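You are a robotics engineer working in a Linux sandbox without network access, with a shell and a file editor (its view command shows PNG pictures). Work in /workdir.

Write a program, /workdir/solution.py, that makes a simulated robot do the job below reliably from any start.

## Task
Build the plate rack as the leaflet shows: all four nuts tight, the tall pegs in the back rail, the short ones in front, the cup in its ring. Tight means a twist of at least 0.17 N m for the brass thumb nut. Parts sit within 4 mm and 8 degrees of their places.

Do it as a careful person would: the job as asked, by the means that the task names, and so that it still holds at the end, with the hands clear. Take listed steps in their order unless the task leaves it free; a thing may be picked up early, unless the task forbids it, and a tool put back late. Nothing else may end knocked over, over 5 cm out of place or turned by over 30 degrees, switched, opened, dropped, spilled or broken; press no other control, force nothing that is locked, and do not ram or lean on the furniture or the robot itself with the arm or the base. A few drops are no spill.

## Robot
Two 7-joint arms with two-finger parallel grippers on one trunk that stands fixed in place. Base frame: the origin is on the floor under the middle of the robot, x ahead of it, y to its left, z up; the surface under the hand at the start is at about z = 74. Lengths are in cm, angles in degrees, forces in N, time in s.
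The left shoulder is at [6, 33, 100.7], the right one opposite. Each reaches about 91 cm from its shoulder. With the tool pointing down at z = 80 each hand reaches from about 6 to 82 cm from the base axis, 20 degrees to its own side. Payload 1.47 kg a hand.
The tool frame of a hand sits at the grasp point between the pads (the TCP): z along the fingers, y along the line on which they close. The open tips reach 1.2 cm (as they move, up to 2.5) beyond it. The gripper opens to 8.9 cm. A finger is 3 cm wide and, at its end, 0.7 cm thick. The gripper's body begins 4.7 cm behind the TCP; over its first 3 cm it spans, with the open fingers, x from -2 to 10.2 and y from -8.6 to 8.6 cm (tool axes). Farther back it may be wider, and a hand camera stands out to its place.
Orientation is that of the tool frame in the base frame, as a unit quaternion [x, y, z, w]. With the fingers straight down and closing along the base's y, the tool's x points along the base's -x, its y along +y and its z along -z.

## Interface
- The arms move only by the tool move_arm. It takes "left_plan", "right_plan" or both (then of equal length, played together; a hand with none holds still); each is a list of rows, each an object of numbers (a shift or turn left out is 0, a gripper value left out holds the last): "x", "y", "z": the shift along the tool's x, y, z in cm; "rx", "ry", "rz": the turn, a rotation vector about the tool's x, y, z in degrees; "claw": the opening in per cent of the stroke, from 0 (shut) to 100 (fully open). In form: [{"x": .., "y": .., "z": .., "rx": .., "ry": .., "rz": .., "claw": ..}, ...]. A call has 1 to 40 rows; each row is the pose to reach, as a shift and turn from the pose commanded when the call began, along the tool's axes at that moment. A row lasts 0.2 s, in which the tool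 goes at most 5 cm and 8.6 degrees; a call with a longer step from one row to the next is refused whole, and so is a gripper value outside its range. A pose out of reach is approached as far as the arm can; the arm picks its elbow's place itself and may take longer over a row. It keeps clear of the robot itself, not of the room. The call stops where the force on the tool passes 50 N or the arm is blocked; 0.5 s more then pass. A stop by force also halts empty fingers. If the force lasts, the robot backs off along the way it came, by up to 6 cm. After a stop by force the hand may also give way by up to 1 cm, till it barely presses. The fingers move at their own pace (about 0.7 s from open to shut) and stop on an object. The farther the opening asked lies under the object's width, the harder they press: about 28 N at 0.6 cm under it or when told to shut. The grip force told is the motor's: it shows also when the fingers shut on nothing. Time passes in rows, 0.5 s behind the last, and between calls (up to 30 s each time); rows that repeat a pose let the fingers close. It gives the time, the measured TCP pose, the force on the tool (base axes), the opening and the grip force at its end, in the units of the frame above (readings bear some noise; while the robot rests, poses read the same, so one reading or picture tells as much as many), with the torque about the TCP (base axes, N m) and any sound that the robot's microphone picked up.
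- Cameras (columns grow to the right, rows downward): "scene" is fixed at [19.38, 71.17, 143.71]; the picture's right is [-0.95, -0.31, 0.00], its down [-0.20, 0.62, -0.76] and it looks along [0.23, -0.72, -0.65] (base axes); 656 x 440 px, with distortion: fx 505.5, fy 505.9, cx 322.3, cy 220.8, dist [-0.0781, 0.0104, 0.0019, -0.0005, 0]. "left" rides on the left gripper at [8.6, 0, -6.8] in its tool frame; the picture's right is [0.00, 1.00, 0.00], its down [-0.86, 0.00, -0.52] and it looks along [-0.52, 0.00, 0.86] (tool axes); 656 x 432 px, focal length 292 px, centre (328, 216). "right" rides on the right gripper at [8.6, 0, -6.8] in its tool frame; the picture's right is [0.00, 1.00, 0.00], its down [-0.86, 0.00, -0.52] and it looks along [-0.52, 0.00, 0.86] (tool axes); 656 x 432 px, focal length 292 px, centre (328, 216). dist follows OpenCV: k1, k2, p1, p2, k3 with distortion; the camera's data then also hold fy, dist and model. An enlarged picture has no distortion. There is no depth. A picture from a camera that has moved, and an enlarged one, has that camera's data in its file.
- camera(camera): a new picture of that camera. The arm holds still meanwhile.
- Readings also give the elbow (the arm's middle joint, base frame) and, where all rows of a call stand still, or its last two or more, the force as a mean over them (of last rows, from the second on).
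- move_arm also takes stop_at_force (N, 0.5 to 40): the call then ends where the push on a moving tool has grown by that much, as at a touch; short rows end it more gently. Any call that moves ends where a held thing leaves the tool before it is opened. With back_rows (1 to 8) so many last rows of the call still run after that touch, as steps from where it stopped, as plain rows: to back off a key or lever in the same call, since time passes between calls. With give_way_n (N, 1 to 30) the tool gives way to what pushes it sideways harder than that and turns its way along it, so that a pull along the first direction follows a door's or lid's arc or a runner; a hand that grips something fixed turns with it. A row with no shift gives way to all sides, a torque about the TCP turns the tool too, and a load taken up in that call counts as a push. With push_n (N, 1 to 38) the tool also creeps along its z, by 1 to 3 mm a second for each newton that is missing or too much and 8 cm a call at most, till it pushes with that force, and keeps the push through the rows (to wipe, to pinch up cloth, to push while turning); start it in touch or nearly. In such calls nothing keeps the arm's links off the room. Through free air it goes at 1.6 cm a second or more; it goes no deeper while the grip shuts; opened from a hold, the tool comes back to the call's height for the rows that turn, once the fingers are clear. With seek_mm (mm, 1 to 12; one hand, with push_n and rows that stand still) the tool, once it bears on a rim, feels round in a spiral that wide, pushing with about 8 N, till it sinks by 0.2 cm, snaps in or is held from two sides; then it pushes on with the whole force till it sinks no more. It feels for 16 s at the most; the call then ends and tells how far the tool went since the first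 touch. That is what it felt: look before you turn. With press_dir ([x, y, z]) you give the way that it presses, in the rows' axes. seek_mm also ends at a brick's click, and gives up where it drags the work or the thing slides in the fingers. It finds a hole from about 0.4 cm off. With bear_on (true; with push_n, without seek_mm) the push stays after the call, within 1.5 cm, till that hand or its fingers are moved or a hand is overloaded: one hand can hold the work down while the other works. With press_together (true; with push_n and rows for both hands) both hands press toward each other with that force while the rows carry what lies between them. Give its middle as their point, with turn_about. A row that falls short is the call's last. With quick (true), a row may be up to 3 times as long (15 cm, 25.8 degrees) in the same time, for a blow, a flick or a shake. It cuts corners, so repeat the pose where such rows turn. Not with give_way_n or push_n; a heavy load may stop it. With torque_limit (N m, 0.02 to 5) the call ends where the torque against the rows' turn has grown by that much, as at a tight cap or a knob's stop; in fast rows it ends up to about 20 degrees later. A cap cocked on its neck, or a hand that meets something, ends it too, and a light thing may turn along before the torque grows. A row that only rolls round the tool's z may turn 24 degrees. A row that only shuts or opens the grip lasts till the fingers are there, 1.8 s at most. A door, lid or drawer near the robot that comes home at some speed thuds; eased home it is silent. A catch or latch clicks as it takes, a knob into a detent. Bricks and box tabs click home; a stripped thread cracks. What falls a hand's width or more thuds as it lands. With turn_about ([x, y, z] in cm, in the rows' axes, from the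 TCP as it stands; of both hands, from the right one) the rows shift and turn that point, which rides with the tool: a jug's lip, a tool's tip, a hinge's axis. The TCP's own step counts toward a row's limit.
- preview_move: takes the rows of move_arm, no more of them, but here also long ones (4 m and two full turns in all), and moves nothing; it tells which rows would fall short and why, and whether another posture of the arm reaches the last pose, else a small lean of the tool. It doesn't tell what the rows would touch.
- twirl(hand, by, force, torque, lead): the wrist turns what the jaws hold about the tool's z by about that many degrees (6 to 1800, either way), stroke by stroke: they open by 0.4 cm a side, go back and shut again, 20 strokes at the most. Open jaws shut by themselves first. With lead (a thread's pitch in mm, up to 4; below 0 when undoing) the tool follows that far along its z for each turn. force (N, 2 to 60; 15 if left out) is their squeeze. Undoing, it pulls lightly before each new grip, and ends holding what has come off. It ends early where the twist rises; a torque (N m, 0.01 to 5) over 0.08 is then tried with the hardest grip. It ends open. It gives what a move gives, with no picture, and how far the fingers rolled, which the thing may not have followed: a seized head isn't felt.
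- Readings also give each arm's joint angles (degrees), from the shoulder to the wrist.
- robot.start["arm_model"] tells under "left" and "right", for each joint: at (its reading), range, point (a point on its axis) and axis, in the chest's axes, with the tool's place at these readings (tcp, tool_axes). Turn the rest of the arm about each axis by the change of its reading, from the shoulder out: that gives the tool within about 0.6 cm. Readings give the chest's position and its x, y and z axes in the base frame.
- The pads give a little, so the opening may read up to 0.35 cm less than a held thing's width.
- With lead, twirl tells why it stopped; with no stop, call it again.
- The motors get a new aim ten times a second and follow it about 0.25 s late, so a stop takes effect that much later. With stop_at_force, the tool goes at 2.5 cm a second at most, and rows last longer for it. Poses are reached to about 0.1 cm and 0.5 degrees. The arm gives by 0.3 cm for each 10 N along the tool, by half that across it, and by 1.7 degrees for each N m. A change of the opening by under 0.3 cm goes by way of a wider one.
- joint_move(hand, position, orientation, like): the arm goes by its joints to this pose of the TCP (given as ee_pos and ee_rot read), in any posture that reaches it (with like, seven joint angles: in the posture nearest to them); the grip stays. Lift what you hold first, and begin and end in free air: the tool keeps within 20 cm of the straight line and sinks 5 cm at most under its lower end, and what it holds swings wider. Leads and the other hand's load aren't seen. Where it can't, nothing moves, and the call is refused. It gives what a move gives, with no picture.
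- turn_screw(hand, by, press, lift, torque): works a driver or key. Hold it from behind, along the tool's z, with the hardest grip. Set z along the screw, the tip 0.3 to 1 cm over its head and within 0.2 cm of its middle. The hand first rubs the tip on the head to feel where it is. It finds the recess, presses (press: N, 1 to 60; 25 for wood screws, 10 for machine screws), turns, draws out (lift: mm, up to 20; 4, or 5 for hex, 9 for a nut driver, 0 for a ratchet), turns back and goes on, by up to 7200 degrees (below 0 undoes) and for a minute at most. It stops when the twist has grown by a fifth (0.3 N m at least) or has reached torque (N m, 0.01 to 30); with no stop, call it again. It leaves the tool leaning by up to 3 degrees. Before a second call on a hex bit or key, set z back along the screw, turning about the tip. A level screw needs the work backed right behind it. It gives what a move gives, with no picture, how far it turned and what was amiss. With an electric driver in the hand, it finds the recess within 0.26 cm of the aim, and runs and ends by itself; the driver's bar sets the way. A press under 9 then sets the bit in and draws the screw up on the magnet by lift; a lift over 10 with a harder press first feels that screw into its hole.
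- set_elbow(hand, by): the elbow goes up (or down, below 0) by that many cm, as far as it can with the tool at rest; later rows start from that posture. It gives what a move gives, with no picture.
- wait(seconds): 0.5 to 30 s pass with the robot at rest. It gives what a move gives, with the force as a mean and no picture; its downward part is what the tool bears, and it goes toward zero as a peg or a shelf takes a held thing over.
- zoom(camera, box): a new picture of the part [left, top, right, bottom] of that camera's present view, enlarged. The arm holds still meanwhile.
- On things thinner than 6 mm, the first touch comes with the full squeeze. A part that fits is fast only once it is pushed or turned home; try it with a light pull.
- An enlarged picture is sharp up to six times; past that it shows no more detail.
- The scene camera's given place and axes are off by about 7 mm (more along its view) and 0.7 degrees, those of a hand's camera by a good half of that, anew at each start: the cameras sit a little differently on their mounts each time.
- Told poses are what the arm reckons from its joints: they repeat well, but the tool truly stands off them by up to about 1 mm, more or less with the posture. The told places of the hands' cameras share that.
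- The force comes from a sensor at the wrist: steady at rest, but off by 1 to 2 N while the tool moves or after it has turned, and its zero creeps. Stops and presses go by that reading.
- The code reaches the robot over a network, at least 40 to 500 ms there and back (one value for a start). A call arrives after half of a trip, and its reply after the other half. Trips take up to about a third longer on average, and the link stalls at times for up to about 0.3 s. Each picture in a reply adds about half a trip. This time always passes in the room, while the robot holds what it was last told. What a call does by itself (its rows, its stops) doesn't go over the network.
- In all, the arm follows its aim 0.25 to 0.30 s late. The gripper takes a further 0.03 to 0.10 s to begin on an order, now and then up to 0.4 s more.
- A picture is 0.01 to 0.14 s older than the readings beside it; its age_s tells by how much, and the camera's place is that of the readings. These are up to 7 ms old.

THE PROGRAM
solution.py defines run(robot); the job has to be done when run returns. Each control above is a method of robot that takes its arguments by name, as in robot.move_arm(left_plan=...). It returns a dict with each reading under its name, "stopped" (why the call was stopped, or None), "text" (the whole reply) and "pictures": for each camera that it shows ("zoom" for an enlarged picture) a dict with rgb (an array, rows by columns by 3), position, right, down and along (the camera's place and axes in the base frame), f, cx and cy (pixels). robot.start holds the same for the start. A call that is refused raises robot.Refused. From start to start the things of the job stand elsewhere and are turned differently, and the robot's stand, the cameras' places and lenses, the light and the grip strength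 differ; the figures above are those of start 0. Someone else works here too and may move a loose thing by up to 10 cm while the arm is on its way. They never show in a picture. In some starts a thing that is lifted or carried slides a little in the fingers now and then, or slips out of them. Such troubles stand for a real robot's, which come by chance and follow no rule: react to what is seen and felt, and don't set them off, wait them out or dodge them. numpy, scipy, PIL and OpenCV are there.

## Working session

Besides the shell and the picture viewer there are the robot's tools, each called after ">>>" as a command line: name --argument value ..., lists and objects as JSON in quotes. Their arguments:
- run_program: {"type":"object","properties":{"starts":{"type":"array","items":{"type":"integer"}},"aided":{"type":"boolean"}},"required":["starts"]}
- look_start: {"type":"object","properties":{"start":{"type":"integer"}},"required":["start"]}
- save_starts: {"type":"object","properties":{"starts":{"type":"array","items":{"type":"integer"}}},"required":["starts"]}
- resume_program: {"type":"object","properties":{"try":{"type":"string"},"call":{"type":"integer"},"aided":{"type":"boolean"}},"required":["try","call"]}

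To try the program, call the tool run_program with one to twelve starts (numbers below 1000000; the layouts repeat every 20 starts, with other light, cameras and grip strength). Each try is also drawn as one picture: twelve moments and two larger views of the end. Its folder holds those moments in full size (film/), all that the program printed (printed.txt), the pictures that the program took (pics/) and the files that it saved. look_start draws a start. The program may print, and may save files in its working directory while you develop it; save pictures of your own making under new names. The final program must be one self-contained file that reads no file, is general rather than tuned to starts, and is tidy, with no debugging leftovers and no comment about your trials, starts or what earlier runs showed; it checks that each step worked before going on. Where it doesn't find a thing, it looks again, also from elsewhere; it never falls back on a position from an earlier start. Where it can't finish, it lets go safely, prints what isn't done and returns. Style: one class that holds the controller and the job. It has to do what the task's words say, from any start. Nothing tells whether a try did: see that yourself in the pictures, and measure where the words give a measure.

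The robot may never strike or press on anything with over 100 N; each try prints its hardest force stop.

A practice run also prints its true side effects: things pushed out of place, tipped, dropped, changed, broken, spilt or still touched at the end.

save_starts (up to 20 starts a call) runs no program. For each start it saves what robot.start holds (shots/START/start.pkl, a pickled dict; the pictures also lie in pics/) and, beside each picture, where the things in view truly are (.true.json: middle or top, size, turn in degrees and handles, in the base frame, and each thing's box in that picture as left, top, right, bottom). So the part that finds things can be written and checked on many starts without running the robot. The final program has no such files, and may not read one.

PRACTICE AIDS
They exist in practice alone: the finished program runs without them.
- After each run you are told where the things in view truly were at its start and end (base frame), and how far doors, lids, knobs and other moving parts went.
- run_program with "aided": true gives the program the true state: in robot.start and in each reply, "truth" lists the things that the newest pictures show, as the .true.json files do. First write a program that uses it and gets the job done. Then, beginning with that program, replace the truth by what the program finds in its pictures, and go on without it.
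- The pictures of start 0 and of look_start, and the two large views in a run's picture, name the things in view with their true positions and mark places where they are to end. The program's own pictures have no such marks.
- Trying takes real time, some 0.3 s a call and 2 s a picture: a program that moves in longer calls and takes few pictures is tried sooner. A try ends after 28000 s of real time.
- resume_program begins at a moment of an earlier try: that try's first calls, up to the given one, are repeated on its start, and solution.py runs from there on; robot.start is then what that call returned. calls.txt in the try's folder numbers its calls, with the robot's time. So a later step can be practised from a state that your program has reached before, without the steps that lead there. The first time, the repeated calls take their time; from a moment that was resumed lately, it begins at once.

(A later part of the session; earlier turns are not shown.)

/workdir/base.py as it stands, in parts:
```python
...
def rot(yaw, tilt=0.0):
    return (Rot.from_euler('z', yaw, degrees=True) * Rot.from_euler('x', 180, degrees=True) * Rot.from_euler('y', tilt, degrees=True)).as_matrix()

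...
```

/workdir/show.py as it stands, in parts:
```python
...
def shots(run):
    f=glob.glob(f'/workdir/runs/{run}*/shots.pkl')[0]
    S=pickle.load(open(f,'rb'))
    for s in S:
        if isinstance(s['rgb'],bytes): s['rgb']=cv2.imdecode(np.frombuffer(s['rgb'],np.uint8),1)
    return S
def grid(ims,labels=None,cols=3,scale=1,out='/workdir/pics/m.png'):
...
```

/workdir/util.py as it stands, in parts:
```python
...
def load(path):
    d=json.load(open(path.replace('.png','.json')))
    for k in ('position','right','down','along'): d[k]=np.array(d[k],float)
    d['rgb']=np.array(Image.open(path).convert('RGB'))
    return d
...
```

View /workdir/pics/m1.png

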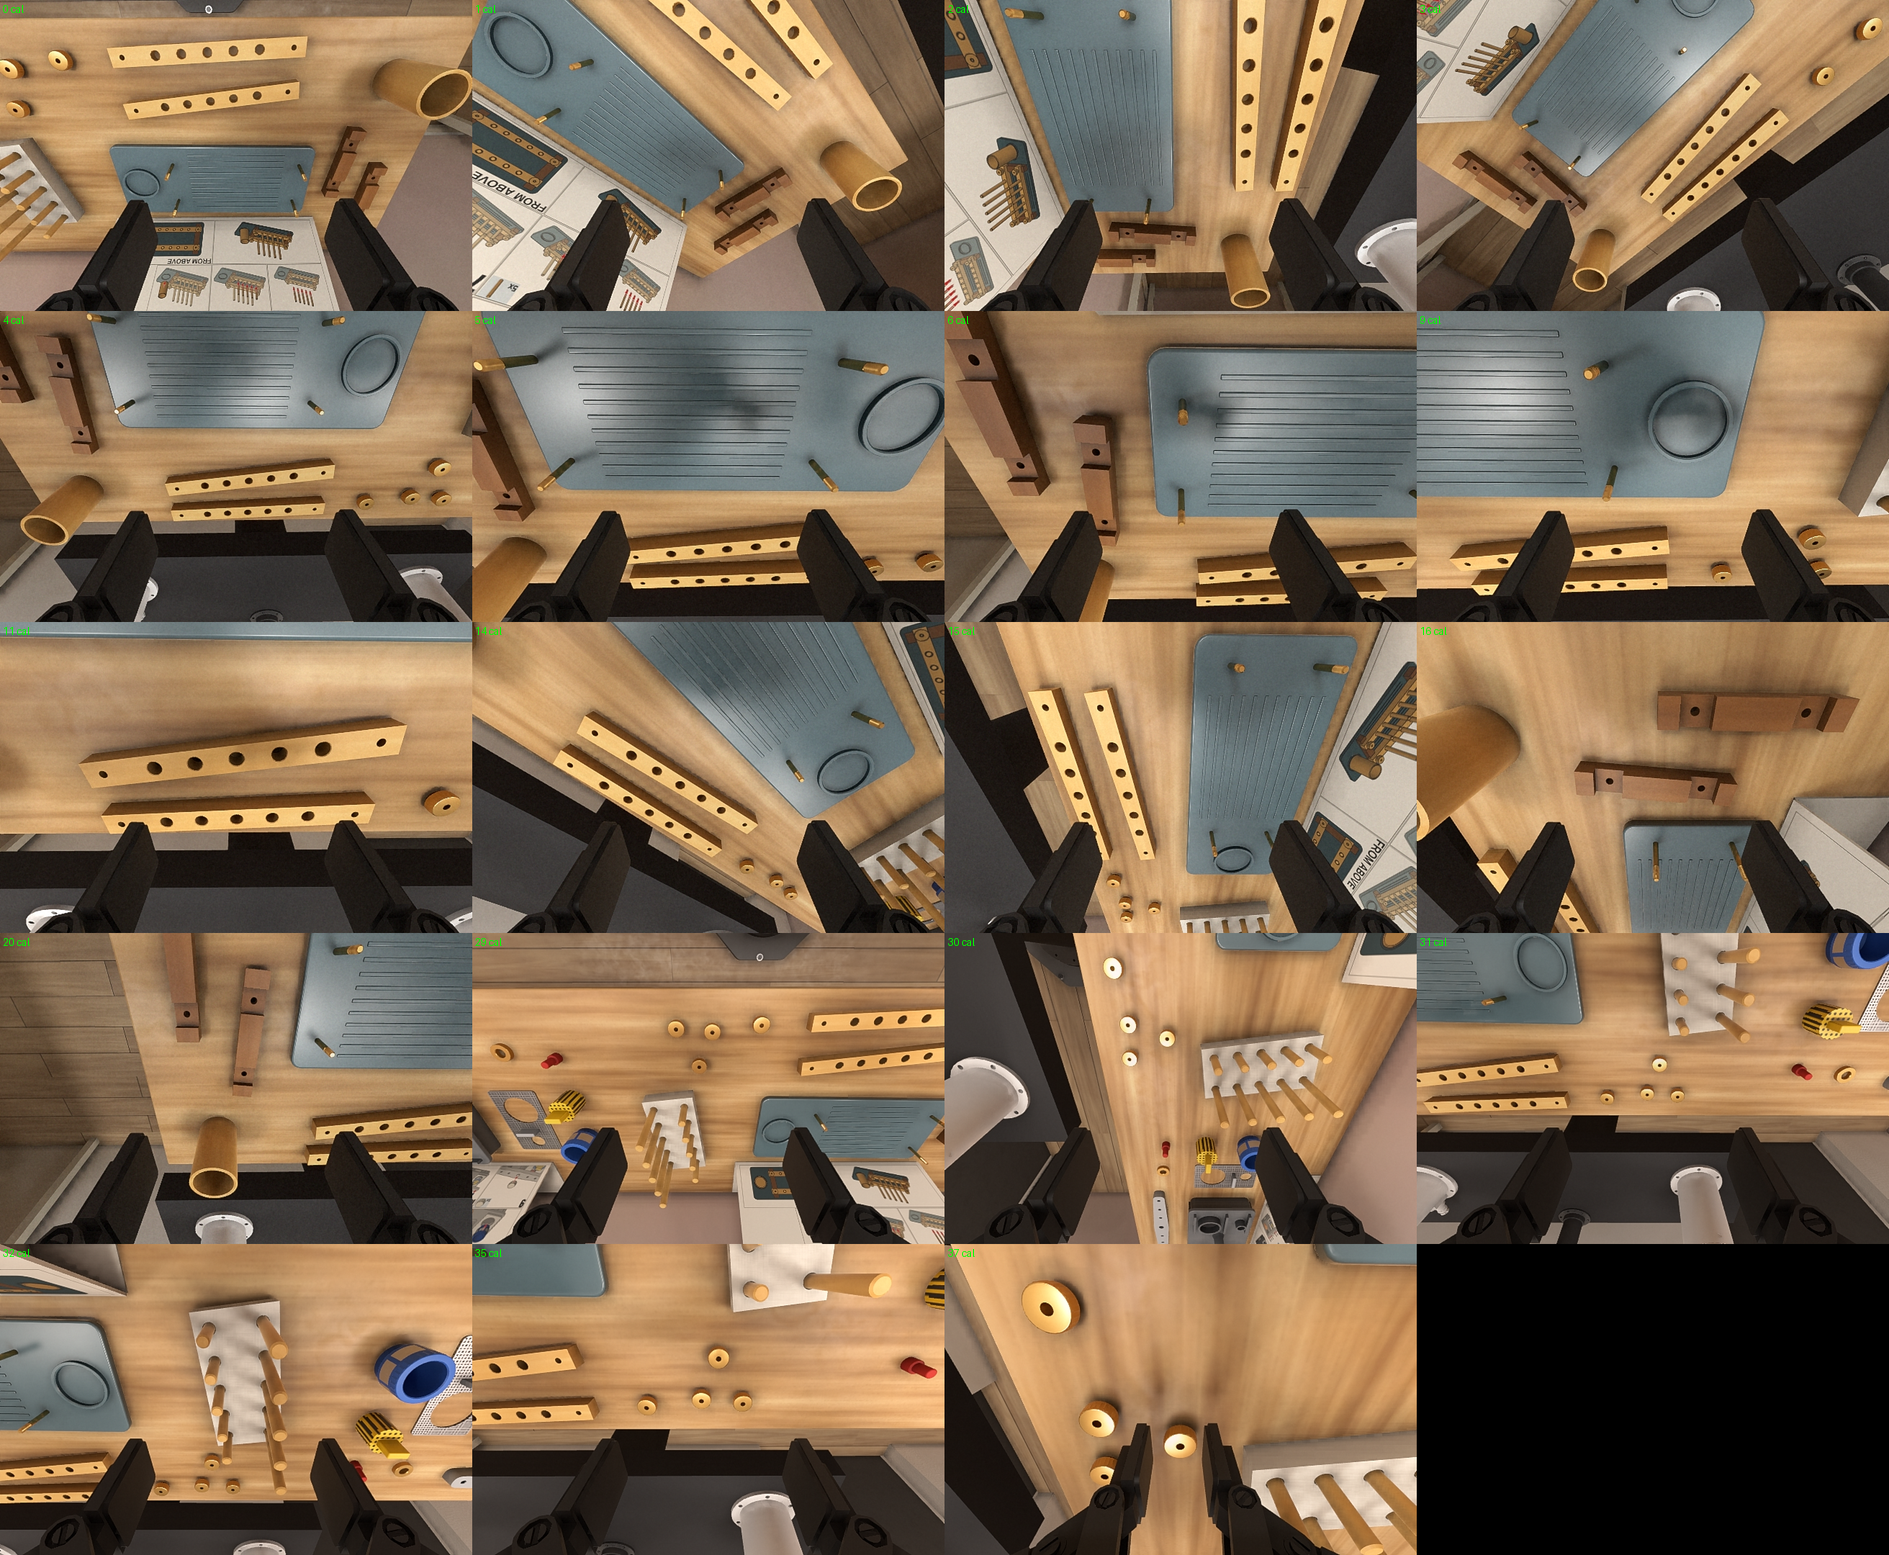

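View /workdir/pics/m.png

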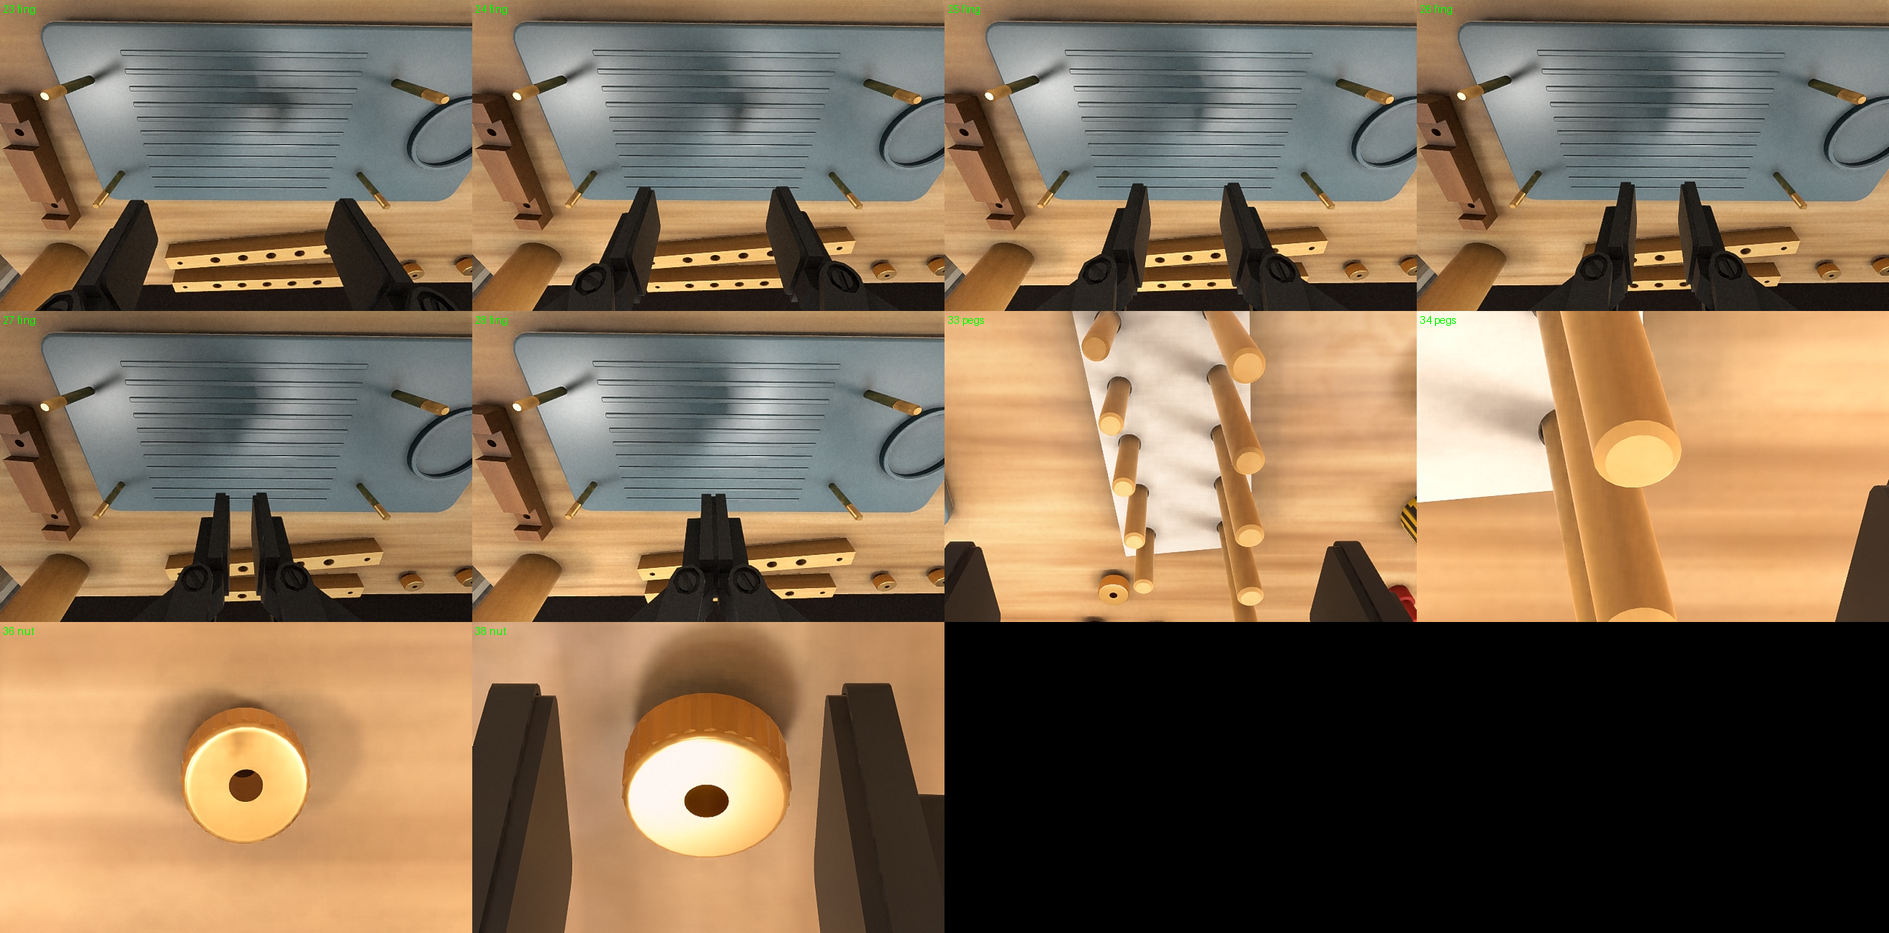

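```bash
cd /workdir && cat > m1.py <<'EOF'
from show import *
from scipy.spatial.transform import Rotation as Rot
from scipy.optimize import least_squares
from scipy.ndimage import map_coordinates, gaussian_filter1d
S=shots('003')
def cam(s,cal=np.zeros(7)):
    R=Rot.from_matrix(np.c_[s['right'],s['down'],s['along']]).as_matrix()
    return dict(p=s['position']+R@cal[:3],R=R@Rot.from_rotvec(np.radians(cal[3:6])).as_matrix(),f=s['f']*(1+(cal[6] if len(cal)>6 else 0)/100),c=np.array([s['cx'],s['cy']])-OFF,s=s)
OFF=0.5
def proj(c,P):
    q=(P-c['p'])@c['R']; return c['c']+c['f']*q[...,:2]/q[...,2:]
def onz(c,uv,z):
    d=c['R']@np.r_[(np.array(uv)-c['c'])/c['f'],1]; return c['p']+d*(z-c['p'][2])/d[2]
def rim(c,P,r):
    g=c['s'].setdefault('g',c['s']['rgb'][...,:2].mean(2))
    P=np.array(P,float); a=np.arange(48)*np.pi/24; D=np.c_[np.cos(a),np.sin(a),0*a]
    G=np.mgrid[-.9:.9:.04,-.9:.9:.04].transpose(1,2,0); G=np.dstack([G,0*G[...,0]])+P
    uv=proj(c,G)
    if uv.min()<0 or uv[...,0].max()>655 or uv[...,1].max()>431 or (P-c['p'])@c['R'][:,2]<1: return None
    I=map_coordinates(g,[uv[...,1],uv[...,0]],order=1); I=cv2.GaussianBlur(I,(0,0),r/.04*.6)
    P=G.reshape(-1,3)[I.argmin()].copy()
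    for it in range(4):
        w=.8 if it<2 else .4
        t=np.linspace(1-w,1+w,41)*r
        uv=proj(c,P+D[:,None]*t[None,:,None])
        I=map_coordinates(g,[uv[...,1],uv[...,0]],order=3,mode='nearest')
        d=np.maximum(gaussian_filter1d(I,1,order=1,axis=1),0)**3+1e-9
        e=(d*t).sum(1)/d.sum(1)
        A=np.c_[D[:,:2],np.ones(48)]; x=np.linalg.lstsq(A,e,rcond=None)[0]
        P[:2]+=x[:2]; res=(A@x-e).std()
    if res>.03 or abs(x[2]-r)>.08 or (I[:,-1]-I[:,0]).min()<15: return None
    return proj(c,P),x[2],res
pts=[];rad=[]
def add(c,yaw,offs,z,r):
    for o in offs: pts.append([c[0]+o*np.cos(np.radians(yaw)),c[1]+o*np.sin(np.radians(yaw)),z]);rad.append(r)
for c,y in (((30.4,6.2),-87),((36.8,6.2),-83)):
    add(c,y,[-11.2,11.2],76,.35);add(c,y,[-6.8,-3.4,0,3.4,6.8],76,.63)
for c,y in (((48.7,28.8),-6),((55.9,35.2),-1)): add(c,y,[-4.2,4.2],75.2,.35)
for c in ((31.4,-13.9),(38.2,-23.4),(32.4,-21.2)): add(c,0,[0],75.4,.35)
pts=np.array(pts)
CAL={}
for hand in ('left','right'):
  cal=np.zeros(7);P=pts.copy()
  for rep in range(2):
    obs=[]
    for i,s in enumerate(S):
        if s['hand']!=hand or s['tag']=='fing': continue
        for j,p in enumerate(P):
            o=rim(cam(s,cal),p,rad[j])
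            if o: obs.append((i,j)+o)
    I=np.array([o[0] for o in obs]);J=np.array([o[1] for o in obs]);UV=np.array([o[2] for o in obs])
    def res(x,fw):
        Q=x[7:].reshape(-1,3);r=np.zeros((len(I),2))
        for i in set(I):
            c=cam(S[i],x[:7]); r[I==i]=(proj(c,Q[J[I==i]])-UV[I==i])*292/c['f']
        return np.r_[r.ravel(),(Q-pts).ravel()*.01,x[6]*fw]
    for fw in (0,100):
        o=least_squares(res,np.r_[cal,P.ravel()],args=(fw,),loss='soft_l1',f_scale=.5)
        if rep and __name__=='__main__': print(hand,len(obs),'cal',o.x[:7].round(3),'rms',o.fun[:2*len(I)].std())
    cal=o.x[:7];P=o.x[7:].reshape(-1,3)
  CAL[hand]=cal
  if __name__=='__main__':
    r=o.fun[:2*len(I)].reshape(-1,2)
    for i in sorted(set(I)): print(i,S[i]['tag'],(I==i).sum(),r[I==i].mean(0).round(2),r[I==i].std(0).round(2))
    for j in sorted(set(J)): print(j,(J==j).sum(),P[j].round(2),(P[j]-pts[j]).round(2),np.round([o[3] for o in obs if o[1]==j and S[o[0]]['f']>300],3), np.linalg.norm(P[j]-P[j-1]).round(3))
pickle.dump(CAL,open('cal003.pkl','wb'))
EOF
python3 m1.py
```

```text
left 188 cal [-0.285 -0.124  0.847 -0.199  0.153  0.432 -0.119] rms 0.15076052515289526
left 188 cal [-0.286 -0.141  0.836 -0.212  0.156  0.429 -0.   ] rms 0.15261692936913246
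0 cal 19 [0.   0.08] [0.1  0.09]
1 cal 10 [-0.07 -0.07] [0.07 0.1 ]
2 cal 15 [0.07 0.03] [0.09 0.07]
3 cal 20 [ 0.05 -0.02] [0.05 0.08]
4 cal 19 [ 0.17 -0.09] [0.08 0.08]
5 cal 13 [-0.17  0.03] [0.1  0.06]
6 cal 9 [ 0.12 -0.05] [0.05 0.09]
9 cal 11 [-0.04 -0.35] [0.17 0.11]
11 cal 14 [-0.07  0.02] [0.15 0.06]
12 railhole 1 [-0.17 -0.11] [0. 0.]
13 railend 1 [-0.02  0.04] [0. 0.]
14 cal 16 [-0.17 -0.05] [0.11 0.1 ]
15 cal 15 [-0.1   0.24] [0.08 0.14]
16 cal 6 [ 0.17 -0.01] [0.26 0.12]
17 bearer 2 [ 0.11 -0.05] [0.09 0.01]
18 bearer 1 [ 0.05 -0.03] [0. 0.]
19 cup 1 [ 0.04 -0.02] [0. 0.]
20 cal 12 [0.07 0.13] [0.07 0.08]
21 bearer 3 [0.05 0.12] [0.02 0.03]
0 11 [29.86 17.5  75.73] [ 0.05  0.12 -0.27] [] 38.713
1 6 [30.92 -4.88 75.75] [-0.06  0.11 -0.25] [] 22.404
2 9 [30.07 13.1  75.69] [ 0.03  0.11 -0.31] [] 17.999
3 8 [30.23  9.7  75.69] [ 0.01  0.11 -0.31] [] 3.401
4 10 [30.4   6.31 75.7 ] [-0.    0.11 -0.3 ] [] 3.397
5 10 [30.55  2.91 75.69] [-0.03  0.11 -0.31] [] 3.4
6 9 [30.72 -0.49 75.69] [-0.04  0.11 -0.31] [] 3.404
7 12 [35.5  17.41 75.75] [ 0.06  0.09 -0.25] [0.355] 18.519
8 8 [38.15 -4.84 75.73] [-0.01  0.08 -0.27] [] 22.401
9 11 [36.02 13.04 75.7 ] [ 0.05  0.09 -0.3 ] [] 18.004
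10 10 [36.42  9.66 75.69] [ 0.03  0.08 -0.31] [] 3.406
11 12 [36.82  6.28 75.67] [ 0.02  0.08 -0.33] [0.622] 3.401
12 10 [37.23  2.9  75.69] [ 0.01  0.07 -0.31] [] 3.407
13 11 [37.63 -0.46 75.69] [ 0.    0.08 -0.31] [] 3.387
14 13 [44.55 29.33 74.95] [ 0.03  0.09 -0.25] [0.349 0.353 0.348 0.349] 30.601
15 10 [52.91 28.46 74.95] [ 0.03  0.09 -0.25] [0.35  0.351] 8.4
16 8 [51.64 35.46 74.97] [-0.06  0.18 -0.23] [0.351] 7.114
17 4 [60.03 35.27 74.97] [-0.07  0.14 -0.23] [] 8.392
18 7 [ 31.34 -13.78  75.24] [-0.06  0.12 -0.16] [] 56.821
19 4 [ 38.13 -23.22  75.21] [-0.07  0.18 -0.19] [] 11.621
20 5 [ 32.38 -21.13  75.2 ] [-0.02  0.07 -0.2 ] [] 6.112
right 61 cal [ 0.196  1.583 -2.779  0.159  0.044  0.113  0.519] rms 0.07620453266107559
right 61 cal [ 0.158  3.386 -5.649  0.155  0.099  0.09   0.   ] rms 0.1212204520816186
29 cal 14 [-0.01 -0.03] [0.09 0.08]
30 cal 3 [0.17 0.27] [0.17 0.09]
31 cal 16 [0.07 0.06] [0.09 0.05]
32 cal 12 [-0.01 -0.09] [0.12 0.05]
33 pegs 1 [-0.17 -0.04] [0. 0.]
35 cal 10 [-0.1   0.02] [0.16 0.06]
36 nut 1 [0.09 0.01] [0. 0.]
37 cal 3 [-0.05 -0.02] [0.11 0.09]
38 nut 1 [ 0.14 -0.11] [0. 0.]
0 1 [28.46 19.97 80.31] [-1.36  2.58  4.31] [] 41.332
1 3 [30.97 -4.94 82.29] [-0.02  0.04  6.29] [] 25.117
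2 2 [30.17 12.94 82.34] [ 0.12 -0.05  6.34] [] 17.898
3 3 [30.28  9.62 82.28] [0.06 0.03 6.28] [] 3.319
4 4 [30.44  6.23 82.27] [0.04 0.03 6.27] [] 3.398
5 4 [30.59  2.82 82.27] [0.02 0.02 6.27] [] 3.405
6 3 [30.75 -0.54 82.24] [-0.01  0.05  6.24] [] 3.372
8 4 [38.18 -4.91 82.29] [0.02 0.   6.29] [] 23.267
9 2 [36.06 12.99 82.25] [0.09 0.04 6.25] [] 18.025
10 3 [36.44  9.57 82.28] [ 0.06 -0.    6.28] [] 3.438
11 3 [36.86  6.18 82.28] [ 0.06 -0.02  6.28] [] 3.41
12 4 [37.25  2.82 82.25] [ 0.04 -0.    6.25] [] 3.386
13 4 [37.65 -0.54 82.23] [0.02 0.01 6.23] [] 3.389
18 6 [ 31.39 -13.85  81.78] [-0.01  0.05  6.38] [] 57.152
19 9 [ 38.13 -23.26  81.74] [-0.07  0.14  6.34] [0.316 0.332 0.329] 11.583
20 6 [ 32.41 -21.15  81.76] [0.01 0.05 6.36] [] 6.104
```

```bash
cd /workdir && sed -i 's/(Q-pts).ravel()\*.01,/((Q-pts)*np.array([[.01,.01,.01 if rad[j]>.5 or j>17 else 10] for j in range(len(pts))])).ravel(),/' m1.py && cat > m2.py <<'EOF'
from m1 import *
print(CAL)
C=[cam(s,CAL[s['hand']]) for s in S]
def plan(c,centre,yaw,z,size,res):
    a=np.radians(yaw);ex=np.array([np.cos(a),np.sin(a),0]);ey=np.array([-np.sin(a),np.cos(a),0])
    u=np.arange(-size[0]/2,size[0]/2,res);v=np.arange(-size[1]/2,size[1]/2,res)
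    P=np.r_[centre,z]+u[None,:,None]*ex-v[:,None,None]*ey
    uv=proj(c,P).astype(np.float32)
    im=cv2.remap(c['s']['rgb'],uv[...,0],uv[...,1],cv2.INTER_CUBIC)
    for x in range(-int(size[0]/2),int(size[0]/2)+1):
        for y in range(-int(size[1]/2),int(size[1]/2)+1):
            cv2.circle(im,(round((x+size[0]/2)/res),round((y+size[1]/2)/res)),2 if x%5==0 and y%5==0 else 1,(255,0,0),-1)
    return im
def tri(obs):
    o=least_squares(lambda P:np.concatenate([(proj(C[i],P)-uv)*292/C[i]['f'] for i,uv in obs]),[50,0,75.]);return o.x.round(2),o.fun.round(1)
if __name__=='__main__':
    k=1/.72
    print('stud base',tri([(7,(336,113)),(4,(133*k,(403-311)*k)),(23,(121*k,174*k))]))
    print('stud tip',tri([(7,(338,353)),(4,(118*k,(412-311)*k)),(23,(96*k,207*k))]))
    print(onz(C[7],(338,353),79.5),onz(C[8],(999-656,285),79.5), onz(C[7],(336,102),75.2),onz(C[8],(993-656,122),75.2))
    for z in (75,75.2,75.4): print(z,onz(C[7],(336,102),z),onz(C[8],(993-656,122),z))
    print('bearer',[onz(C[18],uv,76).round(2) for uv in [(46,154),(204,167),(453,187),(66,349),(215,359),(447,378)]],[onz(C[18],uv,75.2).round(2) for uv in [(225,130),(461,148)]])
    grid([plan(C[10],(52.7,5.8-13),-91,75.8,(12,12),.02),plan(C[1],(52.7,5.8-13),-91,75.8,(12,12),.02),plan(C[22],(34.3,32.9),0,83,(12,12),.02),
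          plan(C[36],(38.2,-23.4),0,75.4,(4,4),1/150),plan(C[30],(52.9,-28.05),7,76.4,(24,24),.04),plan(C[32],(52.9,-28.05),7,76.4,(24,24),.04)],cols=3)
    grid([plan(C[i],(52.7,5.8),-91,75.2,(40,20),.04) for i in (0,15,23,4)],cols=2,out='pics/m1.png')
EOF
python3 m2.py
```

```text
{'left': array([-2.88177708e-01, -5.89691456e-03,  6.25366624e-01, -1.88169080e-01,
        1.58352750e-01,  4.35145164e-01, -2.27626792e-04]), 'right': array([ 1.57463711e-01,  1.39792693e-01, -2.53220820e-01,  1.60930027e-01,
        1.04551874e-01,  8.10566713e-02,  2.51279441e-04])}
stud base (array([48.55, 21.22, 75.11]), array([-0.7,  2. , -0.4, -1. ,  0.9, -1.2]))
stud tip (array([48.58, 21.15, 79.45]), array([ 0.3,  0.4, -1.4,  0.3,  0.7, -0.6]))
[48.66773356 21.16985968 79.5       ] [57.06608304 21.02887418 79.5       ] [48.99013497 21.17218639 75.2       ] [57.38391627 21.03818828 75.2       ]
75 [48.83869388 21.17208043 75.        ] [57.33673071 21.03641799 75.        ]
75.2 [48.99013497 21.17218639 75.2       ] [57.38391627 21.03818828 75.2       ]
75.4 [49.14157606 21.17229235 75.4       ] [57.43110182 21.03995857 75.4       ]
bearer [array([41.91, 30.82, 76.  ]), array([43.45, 30.66, 76.  ]), array([45.91, 30.4 , 76.  ]), array([41.64, 28.44, 76.  ]), array([43.2 , 28.29, 76.  ]), array([45.66, 28.  , 76.  ])] [array([43.48, 30.64, 75.2 ]), array([45.91, 30.4 , 75.2 ])]
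```

View /workdir/pics/m.png

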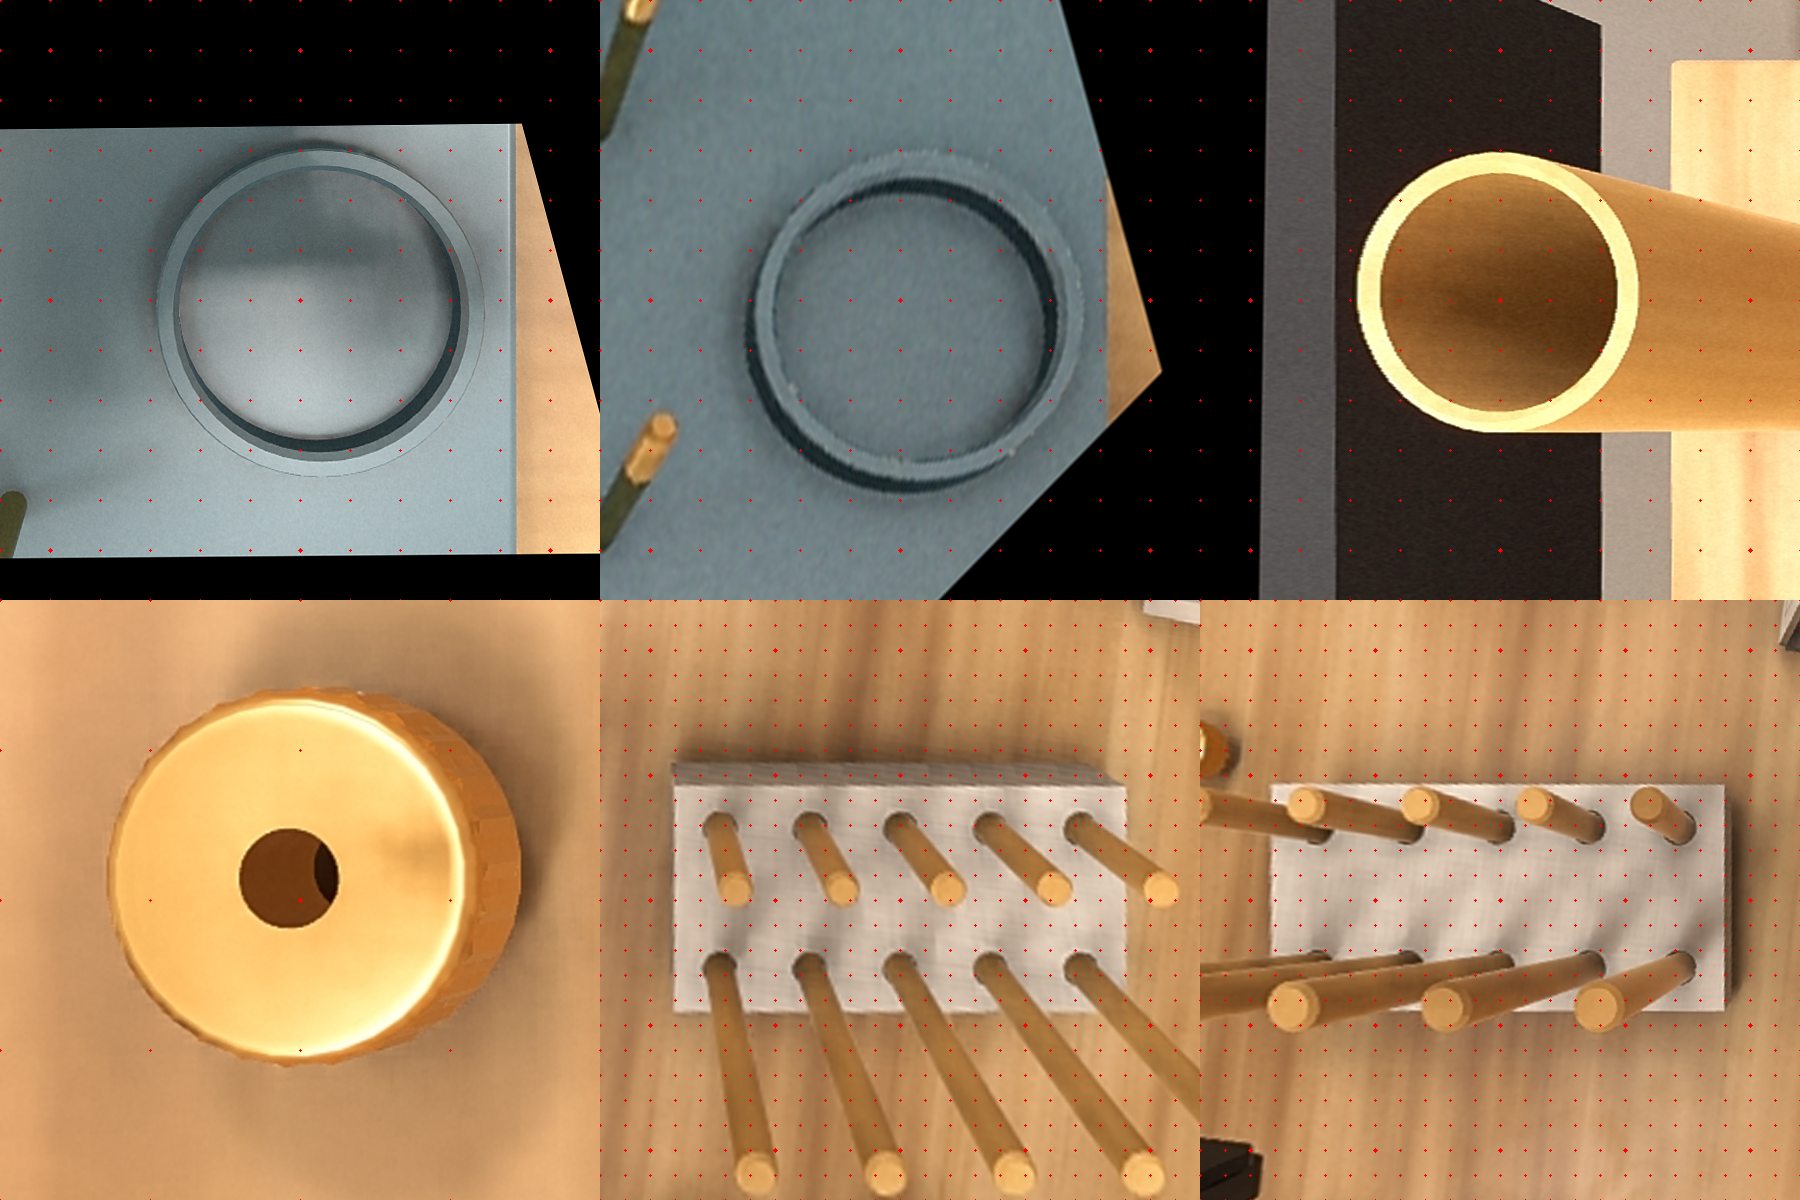

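View /workdir/pics/m1.png

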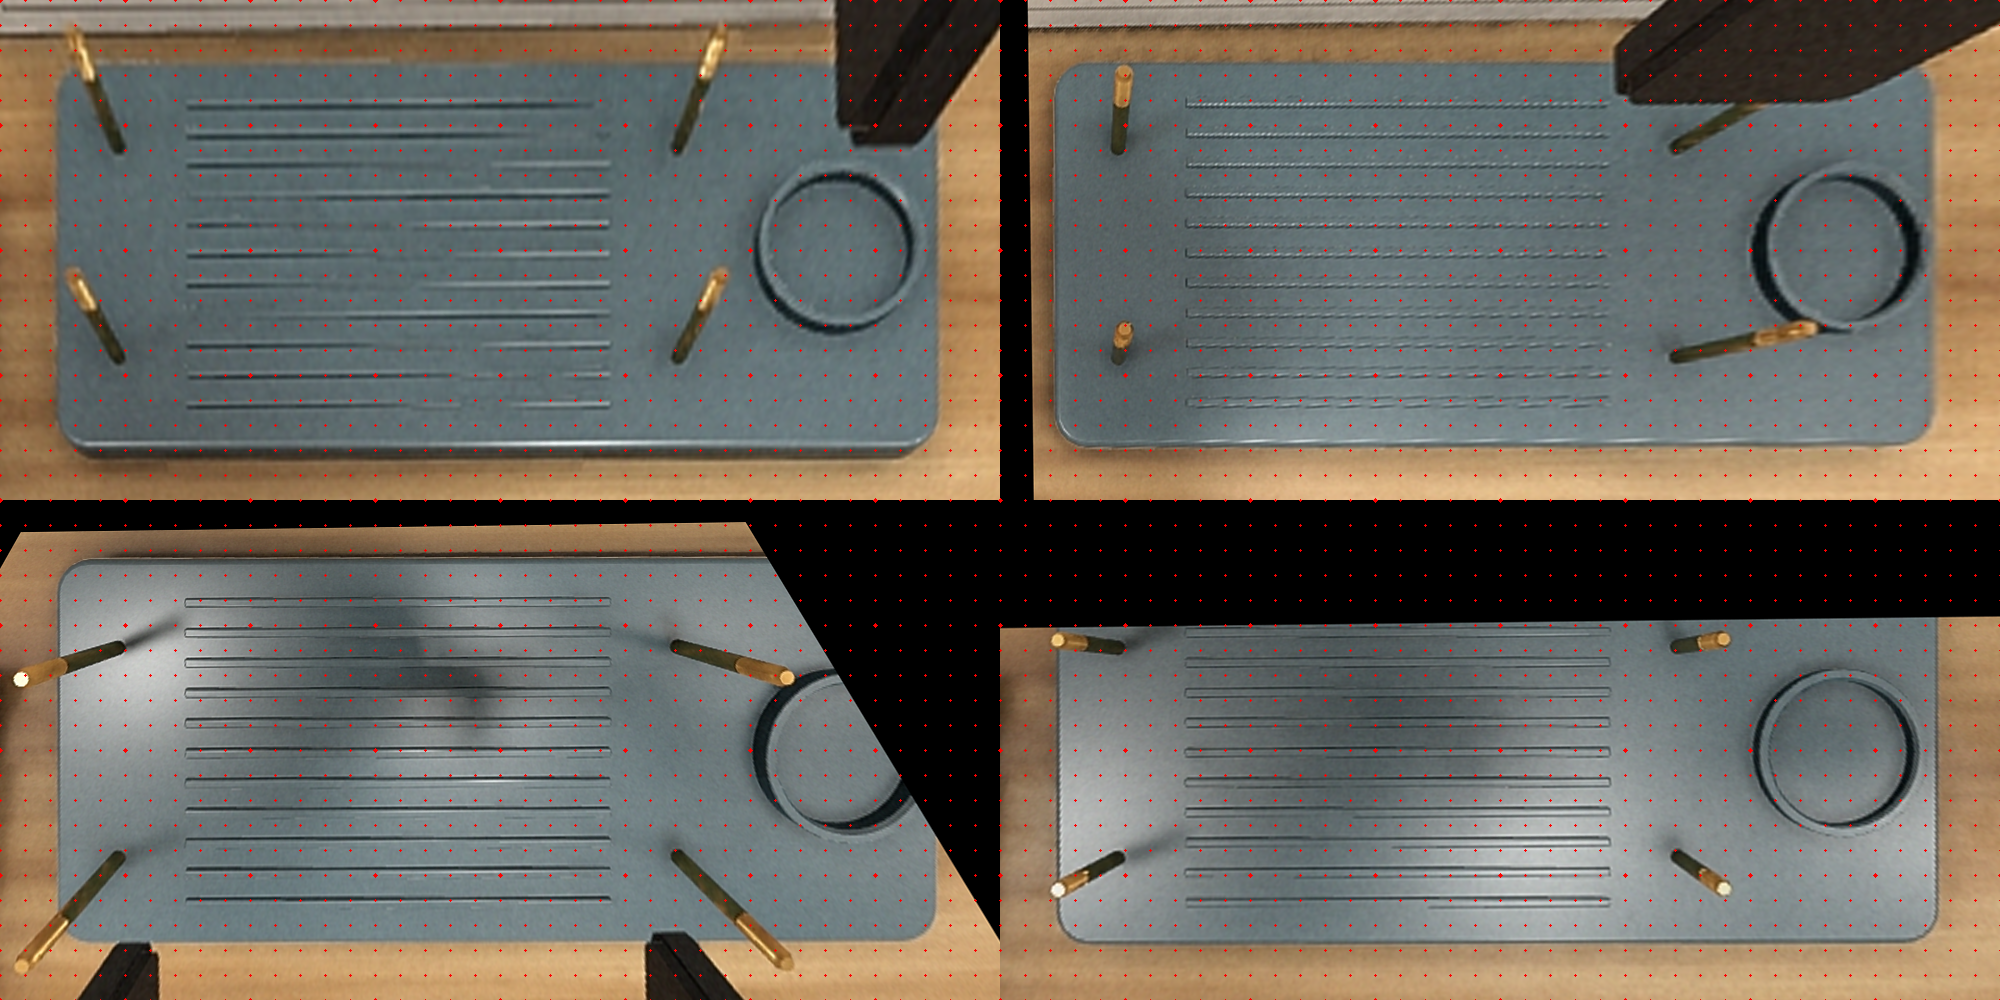

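```bash
cd /workdir && cat > m3.py <<'EOF'
from show import *
from scipy.spatial.transform import Rotation as Rot
def mount(s,p,q):
    R=Rot.from_quat(q).as_matrix()
    Rc=np.c_[s['right'],s['down'],s['along']]
    N=np.array([[0,1,0],[-.856,0,-.517],[-.517,0,.856]]).T
    return np.r_[R.T@(s['position']-p),Rot.from_matrix(R.T@Rc@N.T).as_rotvec(degrees=True)]
S=shots('003')
for h in ('left','right'):
    M=np.array([mount(s,s['ee_pos'],s['ee_rot']) for s in S if s['hand']==h]);print(h,M.mean(0).round(3),M.std(0).round(3))
    M=[]
    for k in range(20):
        d=pickle.load(open(f'shots/{k}/start.pkl','rb'));M.append(mount(d['pictures'][h],d[h+'_ee_pos'],d[h+'_ee_rot']))
    M=np.array(M);print(h,'starts',M.mean(0).round(3),M.std(0).round(3))
for s in S[:24]: print(s['tag'],mount(s,s['ee_pos'],s['ee_rot']).round(2))
EOF
python3 m3.py
```

```text
left [ 8.658e+00 -7.200e-02 -6.773e+00  5.700e-02  8.000e-03  2.200e-02] [0.055 0.058 0.012 0.059 0.068 0.046]
left starts [ 8.640e+00 -1.400e-02 -6.763e+00 -8.000e-03 -3.000e-03  7.000e-03] [0.058 0.06  0.01  0.061 0.064 0.049]
right [ 8.674 -0.014 -6.684  0.044  0.034  0.073] [0.044 0.03  0.015 0.052 0.073 0.042]
right starts [ 8.648e+00 -1.000e-02 -6.674e+00 -1.900e-02 -3.000e-03  0.000e+00] [0.058 0.03  0.087 0.061 0.062 0.056]
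cal [ 8.67  0.06 -6.78 -0.07 -0.   -0.03]
cal [ 8.62  0.08 -6.78 -0.13 -0.    0.07]
cal [ 8.54  0.04 -6.75  0.02 -0.06  0.07]
cal [ 8.54 -0.04 -6.77  0.08 -0.06  0.07]
cal [ 8.63 -0.09 -6.78  0.11 -0.02  0.1 ]
cal [ 8.62 -0.1  -6.77  0.1  -0.04 -0.03]
cal [ 8.63 -0.08 -6.77  0.12 -0.03 -0.03]
stud [ 8.63 -0.08 -6.78  0.11 -0.03 -0.04]
stud [ 8.63 -0.08 -6.78  0.11 -0.03 -0.04]
cal [ 8.64 -0.12 -6.77  0.05  0.01  0.03]
ring [ 8.65 -0.12 -6.78  0.05  0.01  0.03]
cal [ 8.66 -0.08 -6.76  0.06 -0.01  0.05]
railhole [ 8.66 -0.07 -6.76  0.06 -0.01  0.05]
railend [ 8.66 -0.08 -6.76  0.06 -0.01  0.05]
cal [ 8.66 -0.07 -6.77  0.08  0.04  0.08]
cal [ 8.77 -0.04 -6.75 -0.06  0.08  0.05]
cal [ 8.76 -0.02 -6.8   0.02  0.16 -0.  ]
bearer [ 8.75 -0.02 -6.79  0.02  0.16  0.  ]
bearer [ 8.75 -0.02 -6.79  0.02  0.16  0.  ]
cup [ 8.75 -0.02 -6.79  0.02  0.16  0.  ]
cal [ 8.68 -0.14 -6.76  0.09 -0.02 -0.05]
bearer [ 8.68 -0.14 -6.76  0.09 -0.02 -0.06]
cup [ 8.68 -0.14 -6.76  0.09 -0.02 -0.06]
fing [ 8.64 -0.11 -6.78  0.09 -0.03  0.06]
```

```bash
cd /workdir && python3 - <<'EOF'
s=open('m1.py').read()
s=s.replace("""    R=Rot.from_matrix(np.c_[s['right'],s['down'],s['along']]).as_matrix()
    return dict(p=s['position']+R@cal[:3],""","""    T=Rot.from_quat(s['ee_rot']).as_matrix();R=T@Rot.from_matrix(np.array([[0,1,0],[-.856,0,-.517],[-.517,0,.856]]).T).as_matrix()
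    return dict(p=s['ee_pos']+T@[8.65,0,-6.76]+R@cal[:3],""")
open('m1.py','w').write(s)
EOF
python3 m1.py | cut -c1-110; python3 - <<'EOF'
import re,numpy as np
from scipy.spatial.transform import Rotation as Rot
import sys; sys.path.insert(0,'/workdir')
from base import rot
for l in open('/workdir/runs/003_start0/printed.txt'):
    m=re.match(r'go (\w+) \[(.*?)\] (\S+) (\S+) .*ee_pos=(\[.*?\]) ee_rot=(\[.*?\]).*mean force=(\[.*?\])',l)
    if m:
        p=np.array(m[2].split(),float);R=rot(float(m[3]),float(m[4]))
        print(m[1],(eval(m[5])-p).round(2),(Rot.from_quat(eval(m[6]))*Rot.from_matrix(R.T)).as_rotvec(degrees=True).round(2),m[7])
EOF
```

```text
left 188 cal [-0.236 -0.026  0.589 -0.237  0.055  0.405  0.015] rms 0.24994607553404502
left 188 cal [-0.236 -0.025  0.593 -0.236  0.055  0.406  0.   ] rms 0.2499371239119431
0 cal 19 [-0.15  0.24] [0.14 0.09]
1 cal 10 [ 0.24 -0.26] [0.25 0.1 ]
2 cal 15 [-0.03  0.19] [0.15 0.13]
3 cal 20 [-0.03 -0.01] [0.07 0.09]
4 cal 19 [-0.09  0.12] [0.09 0.17]
5 cal 13 [0.04 0.37] [0.09 0.16]
6 cal 9 [0.44 0.15] [0.13 0.24]
9 cal 11 [-0.03 -0.48] [0.1  0.17]
11 cal 14 [ 0.12 -0.15] [0.1  0.11]
12 railhole 1 [ 0.09 -0.23] [0. 0.]
13 railend 1 [ 0.09 -0.22] [0. 0.]
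14 cal 16 [-0.22  0.36] [0.07 0.11]
15 cal 15 [-0.  -0.3] [0.08 0.1 ]
16 cal 6 [ 0.18 -0.21] [0.28 0.21]
17 bearer 2 [-0.13  0.04] [0.05 0.05]
18 bearer 1 [-0.03  0.01] [0. 0.]
19 cup 1 [-0.06  0.01] [0. 0.]
20 cal 12 [-0.03 -0.33] [0.14 0.11]
21 bearer 3 [-0.29 -0.26] [0.08 0.07]
0 11 [29.88 17.37 76.  ] [ 0.07 -0.02 -0.  ] [] 38.747
1 6 [30.93 -5.03 75.99] [-0.06 -0.05 -0.01] [] 22.42
2 9 [30.09 12.97 75.95] [ 0.05 -0.02 -0.05] [] 18.017
3 8 [30.23  9.57 75.92] [ 0.01 -0.03 -0.08] [] 3.403
4 10 [30.4   6.17 75.95] [ 0.   -0.03 -0.05] [] 3.401
5 10 [30.56  2.77 75.94] [-0.02 -0.04 -0.06] [] 3.404
6 9 [30.72 -0.64 75.92] [-0.04 -0.04 -0.08] [] 3.408
7 12 [35.52 17.28 76.01] [ 0.08 -0.04  0.01] [0.355] 18.543
8 8 [38.17 -4.98 75.98] [ 0.   -0.07 -0.02] [] 22.417
9 11 [36.04 12.91 75.95] [ 0.07 -0.04 -0.05] [] 18.02
10 10 [36.44  9.52 75.95] [ 0.06 -0.05 -0.05] [] 3.412
11 12 [36.85  6.15 75.96] [ 0.05 -0.05 -0.04] [0.621] 3.398
12 10 [37.24  2.75 75.94] [ 0.03 -0.07 -0.06] [] 3.417
13 11 [37.64 -0.61 75.93] [ 0.01 -0.06 -0.07] [] 3.391
14 13 [44.58 29.19 75.2 ] [ 0.06 -0.05  0.  ] [0.35  0.354 0.349 0.35 ] 30.608
15 10 [52.93 28.3  75.21] [ 0.05 -0.06  0.01] [0.35  0.351] 8.393
16 8 [51.67 35.31 75.21] [-0.03  0.04  0.01] [0.352] 7.118
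17 4 [60.08 35.13 75.21] [-0.02  0.01  0.01] [] 8.418
18 7 [ 31.34 -13.96  75.47] [-0.06 -0.06  0.07] [] 56.888
19 4 [ 38.14 -23.42  75.47] [-0.06 -0.02  0.07] [] 11.652
20 5 [ 32.41 -21.29  75.45] [ 0.01 -0.09  0.05] [] 6.112
right 61 cal [ 0.168  0.114 -0.323  0.209  0.097  0.055  0.183] rms 0.10801256078118157
right 61 cal [ 0.154  0.114 -0.28   0.207  0.117  0.045  0.   ] rms 0.11431895476291459
29 cal 14 [-0.01 -0.02] [0.06 0.05]
30 cal 3 [-0.07  0.02] [0.06 0.02]
31 cal 16 [0.12 0.11] [0.09 0.06]
32 cal 12 [-0.02 -0.08] [0.13 0.04]
33 pegs 1 [-0.16 -0.02] [0. 0.]
35 cal 10 [-0.15 -0.02] [0.15 0.07]
36 nut 1 [ 0.08 -0.08] [0. 0.]
37 cal 3 [0.06 0.  ] [0.04 0.01]
38 nut 1 [ 0.06 -0.02] [0. 0.]
0 1 [29.84 17.38 76.  ] [ 0.03 -0.01 -0.  ] [] 38.701
1 3 [30.92 -5.01 76.  ] [-0.07 -0.02 -0.  ] [] 22.408
2 2 [30.09 12.9  76.03] [ 0.04 -0.09  0.03] [] 17.923
3 3 [30.22  9.57 75.98] [-0.   -0.03 -0.02] [] 3.334
4 4 [30.37  6.17 75.97] [-0.03 -0.03 -0.03] [] 3.404
5 4 [30.53  2.76 75.98] [-0.05 -0.04 -0.02] [] 3.404
6 3 [30.69 -0.6  75.95] [-0.07 -0.01 -0.05] [] 3.374
8 4 [38.14 -4.96 76.  ] [-0.03 -0.04  0.  ] [] 22.438
9 2 [36.   12.94 75.95] [ 0.02 -0.01 -0.05] [] 18.025
10 3 [36.39  9.53 75.98] [ 0.   -0.05 -0.02] [] 3.436
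11 3 [36.8   6.14 75.98] [ 0.   -0.06 -0.02] [] 3.41
12 4 [37.2   2.78 75.96] [-0.02 -0.05 -0.04] [] 3.388
13 4 [37.59 -0.59 75.94] [-0.03 -0.04 -0.06] [] 3.389
18 6 [ 31.33 -13.91  75.5 ] [-0.07 -0.01  0.1 ] [] 56.854
19 9 [ 38.14 -23.34  75.48] [-0.06  0.06  0.08] [0.316 0.332 0.331] 11.633
20 6 [ 32.38 -21.24  75.49] [-0.02 -0.04  0.09] [] 6.126
left [-0.03  0.06 -0.02] [-0. -0. -0.] [-0.46, 0.29, -0.24]
left [ 0.07 -0.02  0.02] [ 0.15 -0.06 -0.08] [-1.1, -1.31, -1.62]
left [-0.06 -0.07  0.02] [-0.4   0.24 -0.08] [-2.52, -2.16, -3.06]
left [ 0.04 -0.05  0.01] [0.41 0.02 0.18] [-3.43, -2.17, -3.46]
left [ 0.01 -0.03 -0.03] [-0.34 -0.23  0.  ] [-3.5, -2.78, -3.98]
left [-0.02  0.06 -0.03] [ 0.11 -0.11 -0.11] [-3.29, -3.12, -4.51]
left [-0.02  0.04  0.04] [ 0.11 -0.11 -0.11] [-3.4, -2.6, -4.27]
left [ 0.02 -0.06  0.07] [ 0.    0.46 -0.  ] [-3.43, -3.31, -4.2]
left [-0.02 -0.03 -0.09] [ 0.11 -0.11  0.  ] [-3.59, -2.62, -4.18]
left [0.02 0.08 0.01] [-0.32 -0.13  0.18] [-3.13, -2.56, -3.77]
left [ 0.   -0.06  0.05] [0.41 0.08 0.  ] [-2.52, -1.93, -2.91]
left [-0.02 -0.03 -0.05] [-0.24 -0.08 -0.08] [-2.14, -1.95, -2.73]
left [ 0.03 -0.05 -0.03] [ 0.   -0.23 -0.11] [-3.45, -2.9, -4.11]
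left [-0.01  0.04 -0.03] [0.   0.11 0.11] [-3.09, -3.36, -4.1]
left [ 0.03 -0.03  0.  ] [ 0.11  0.34 -0.  ] [-3.92, -2.63, -4.0]
right [ 0.   -0.07  0.  ] [-0.  0.  0.] [-0.69, -0.03, -0.13]
right [0.03 0.08 0.03] [-0.08  0.08 -0.16] [-0.37, 0.15, 0.14]
right [ 0.03 -0.01  0.02] [0.11 0.11 0.23] [-0.49, 0.03, -0.06]
right [ 0.   -0.02 -0.01] [0.11 0.11 0.23] [0.01, 0.02, -0.01]
right [-0.07  0.07 -0.12] [ 0.   -0.23  0.  ] [-0.99, 0.18, 0.2]
right [0.1  0.02 0.01] [ 0.08 -0.08 -0.4 ] [-0.52, 0.1, 0.09]
right [-0.03 -0.01 -0.01] [-0.16  0.    0.16] [0.12, 0.17, -0.25]
```

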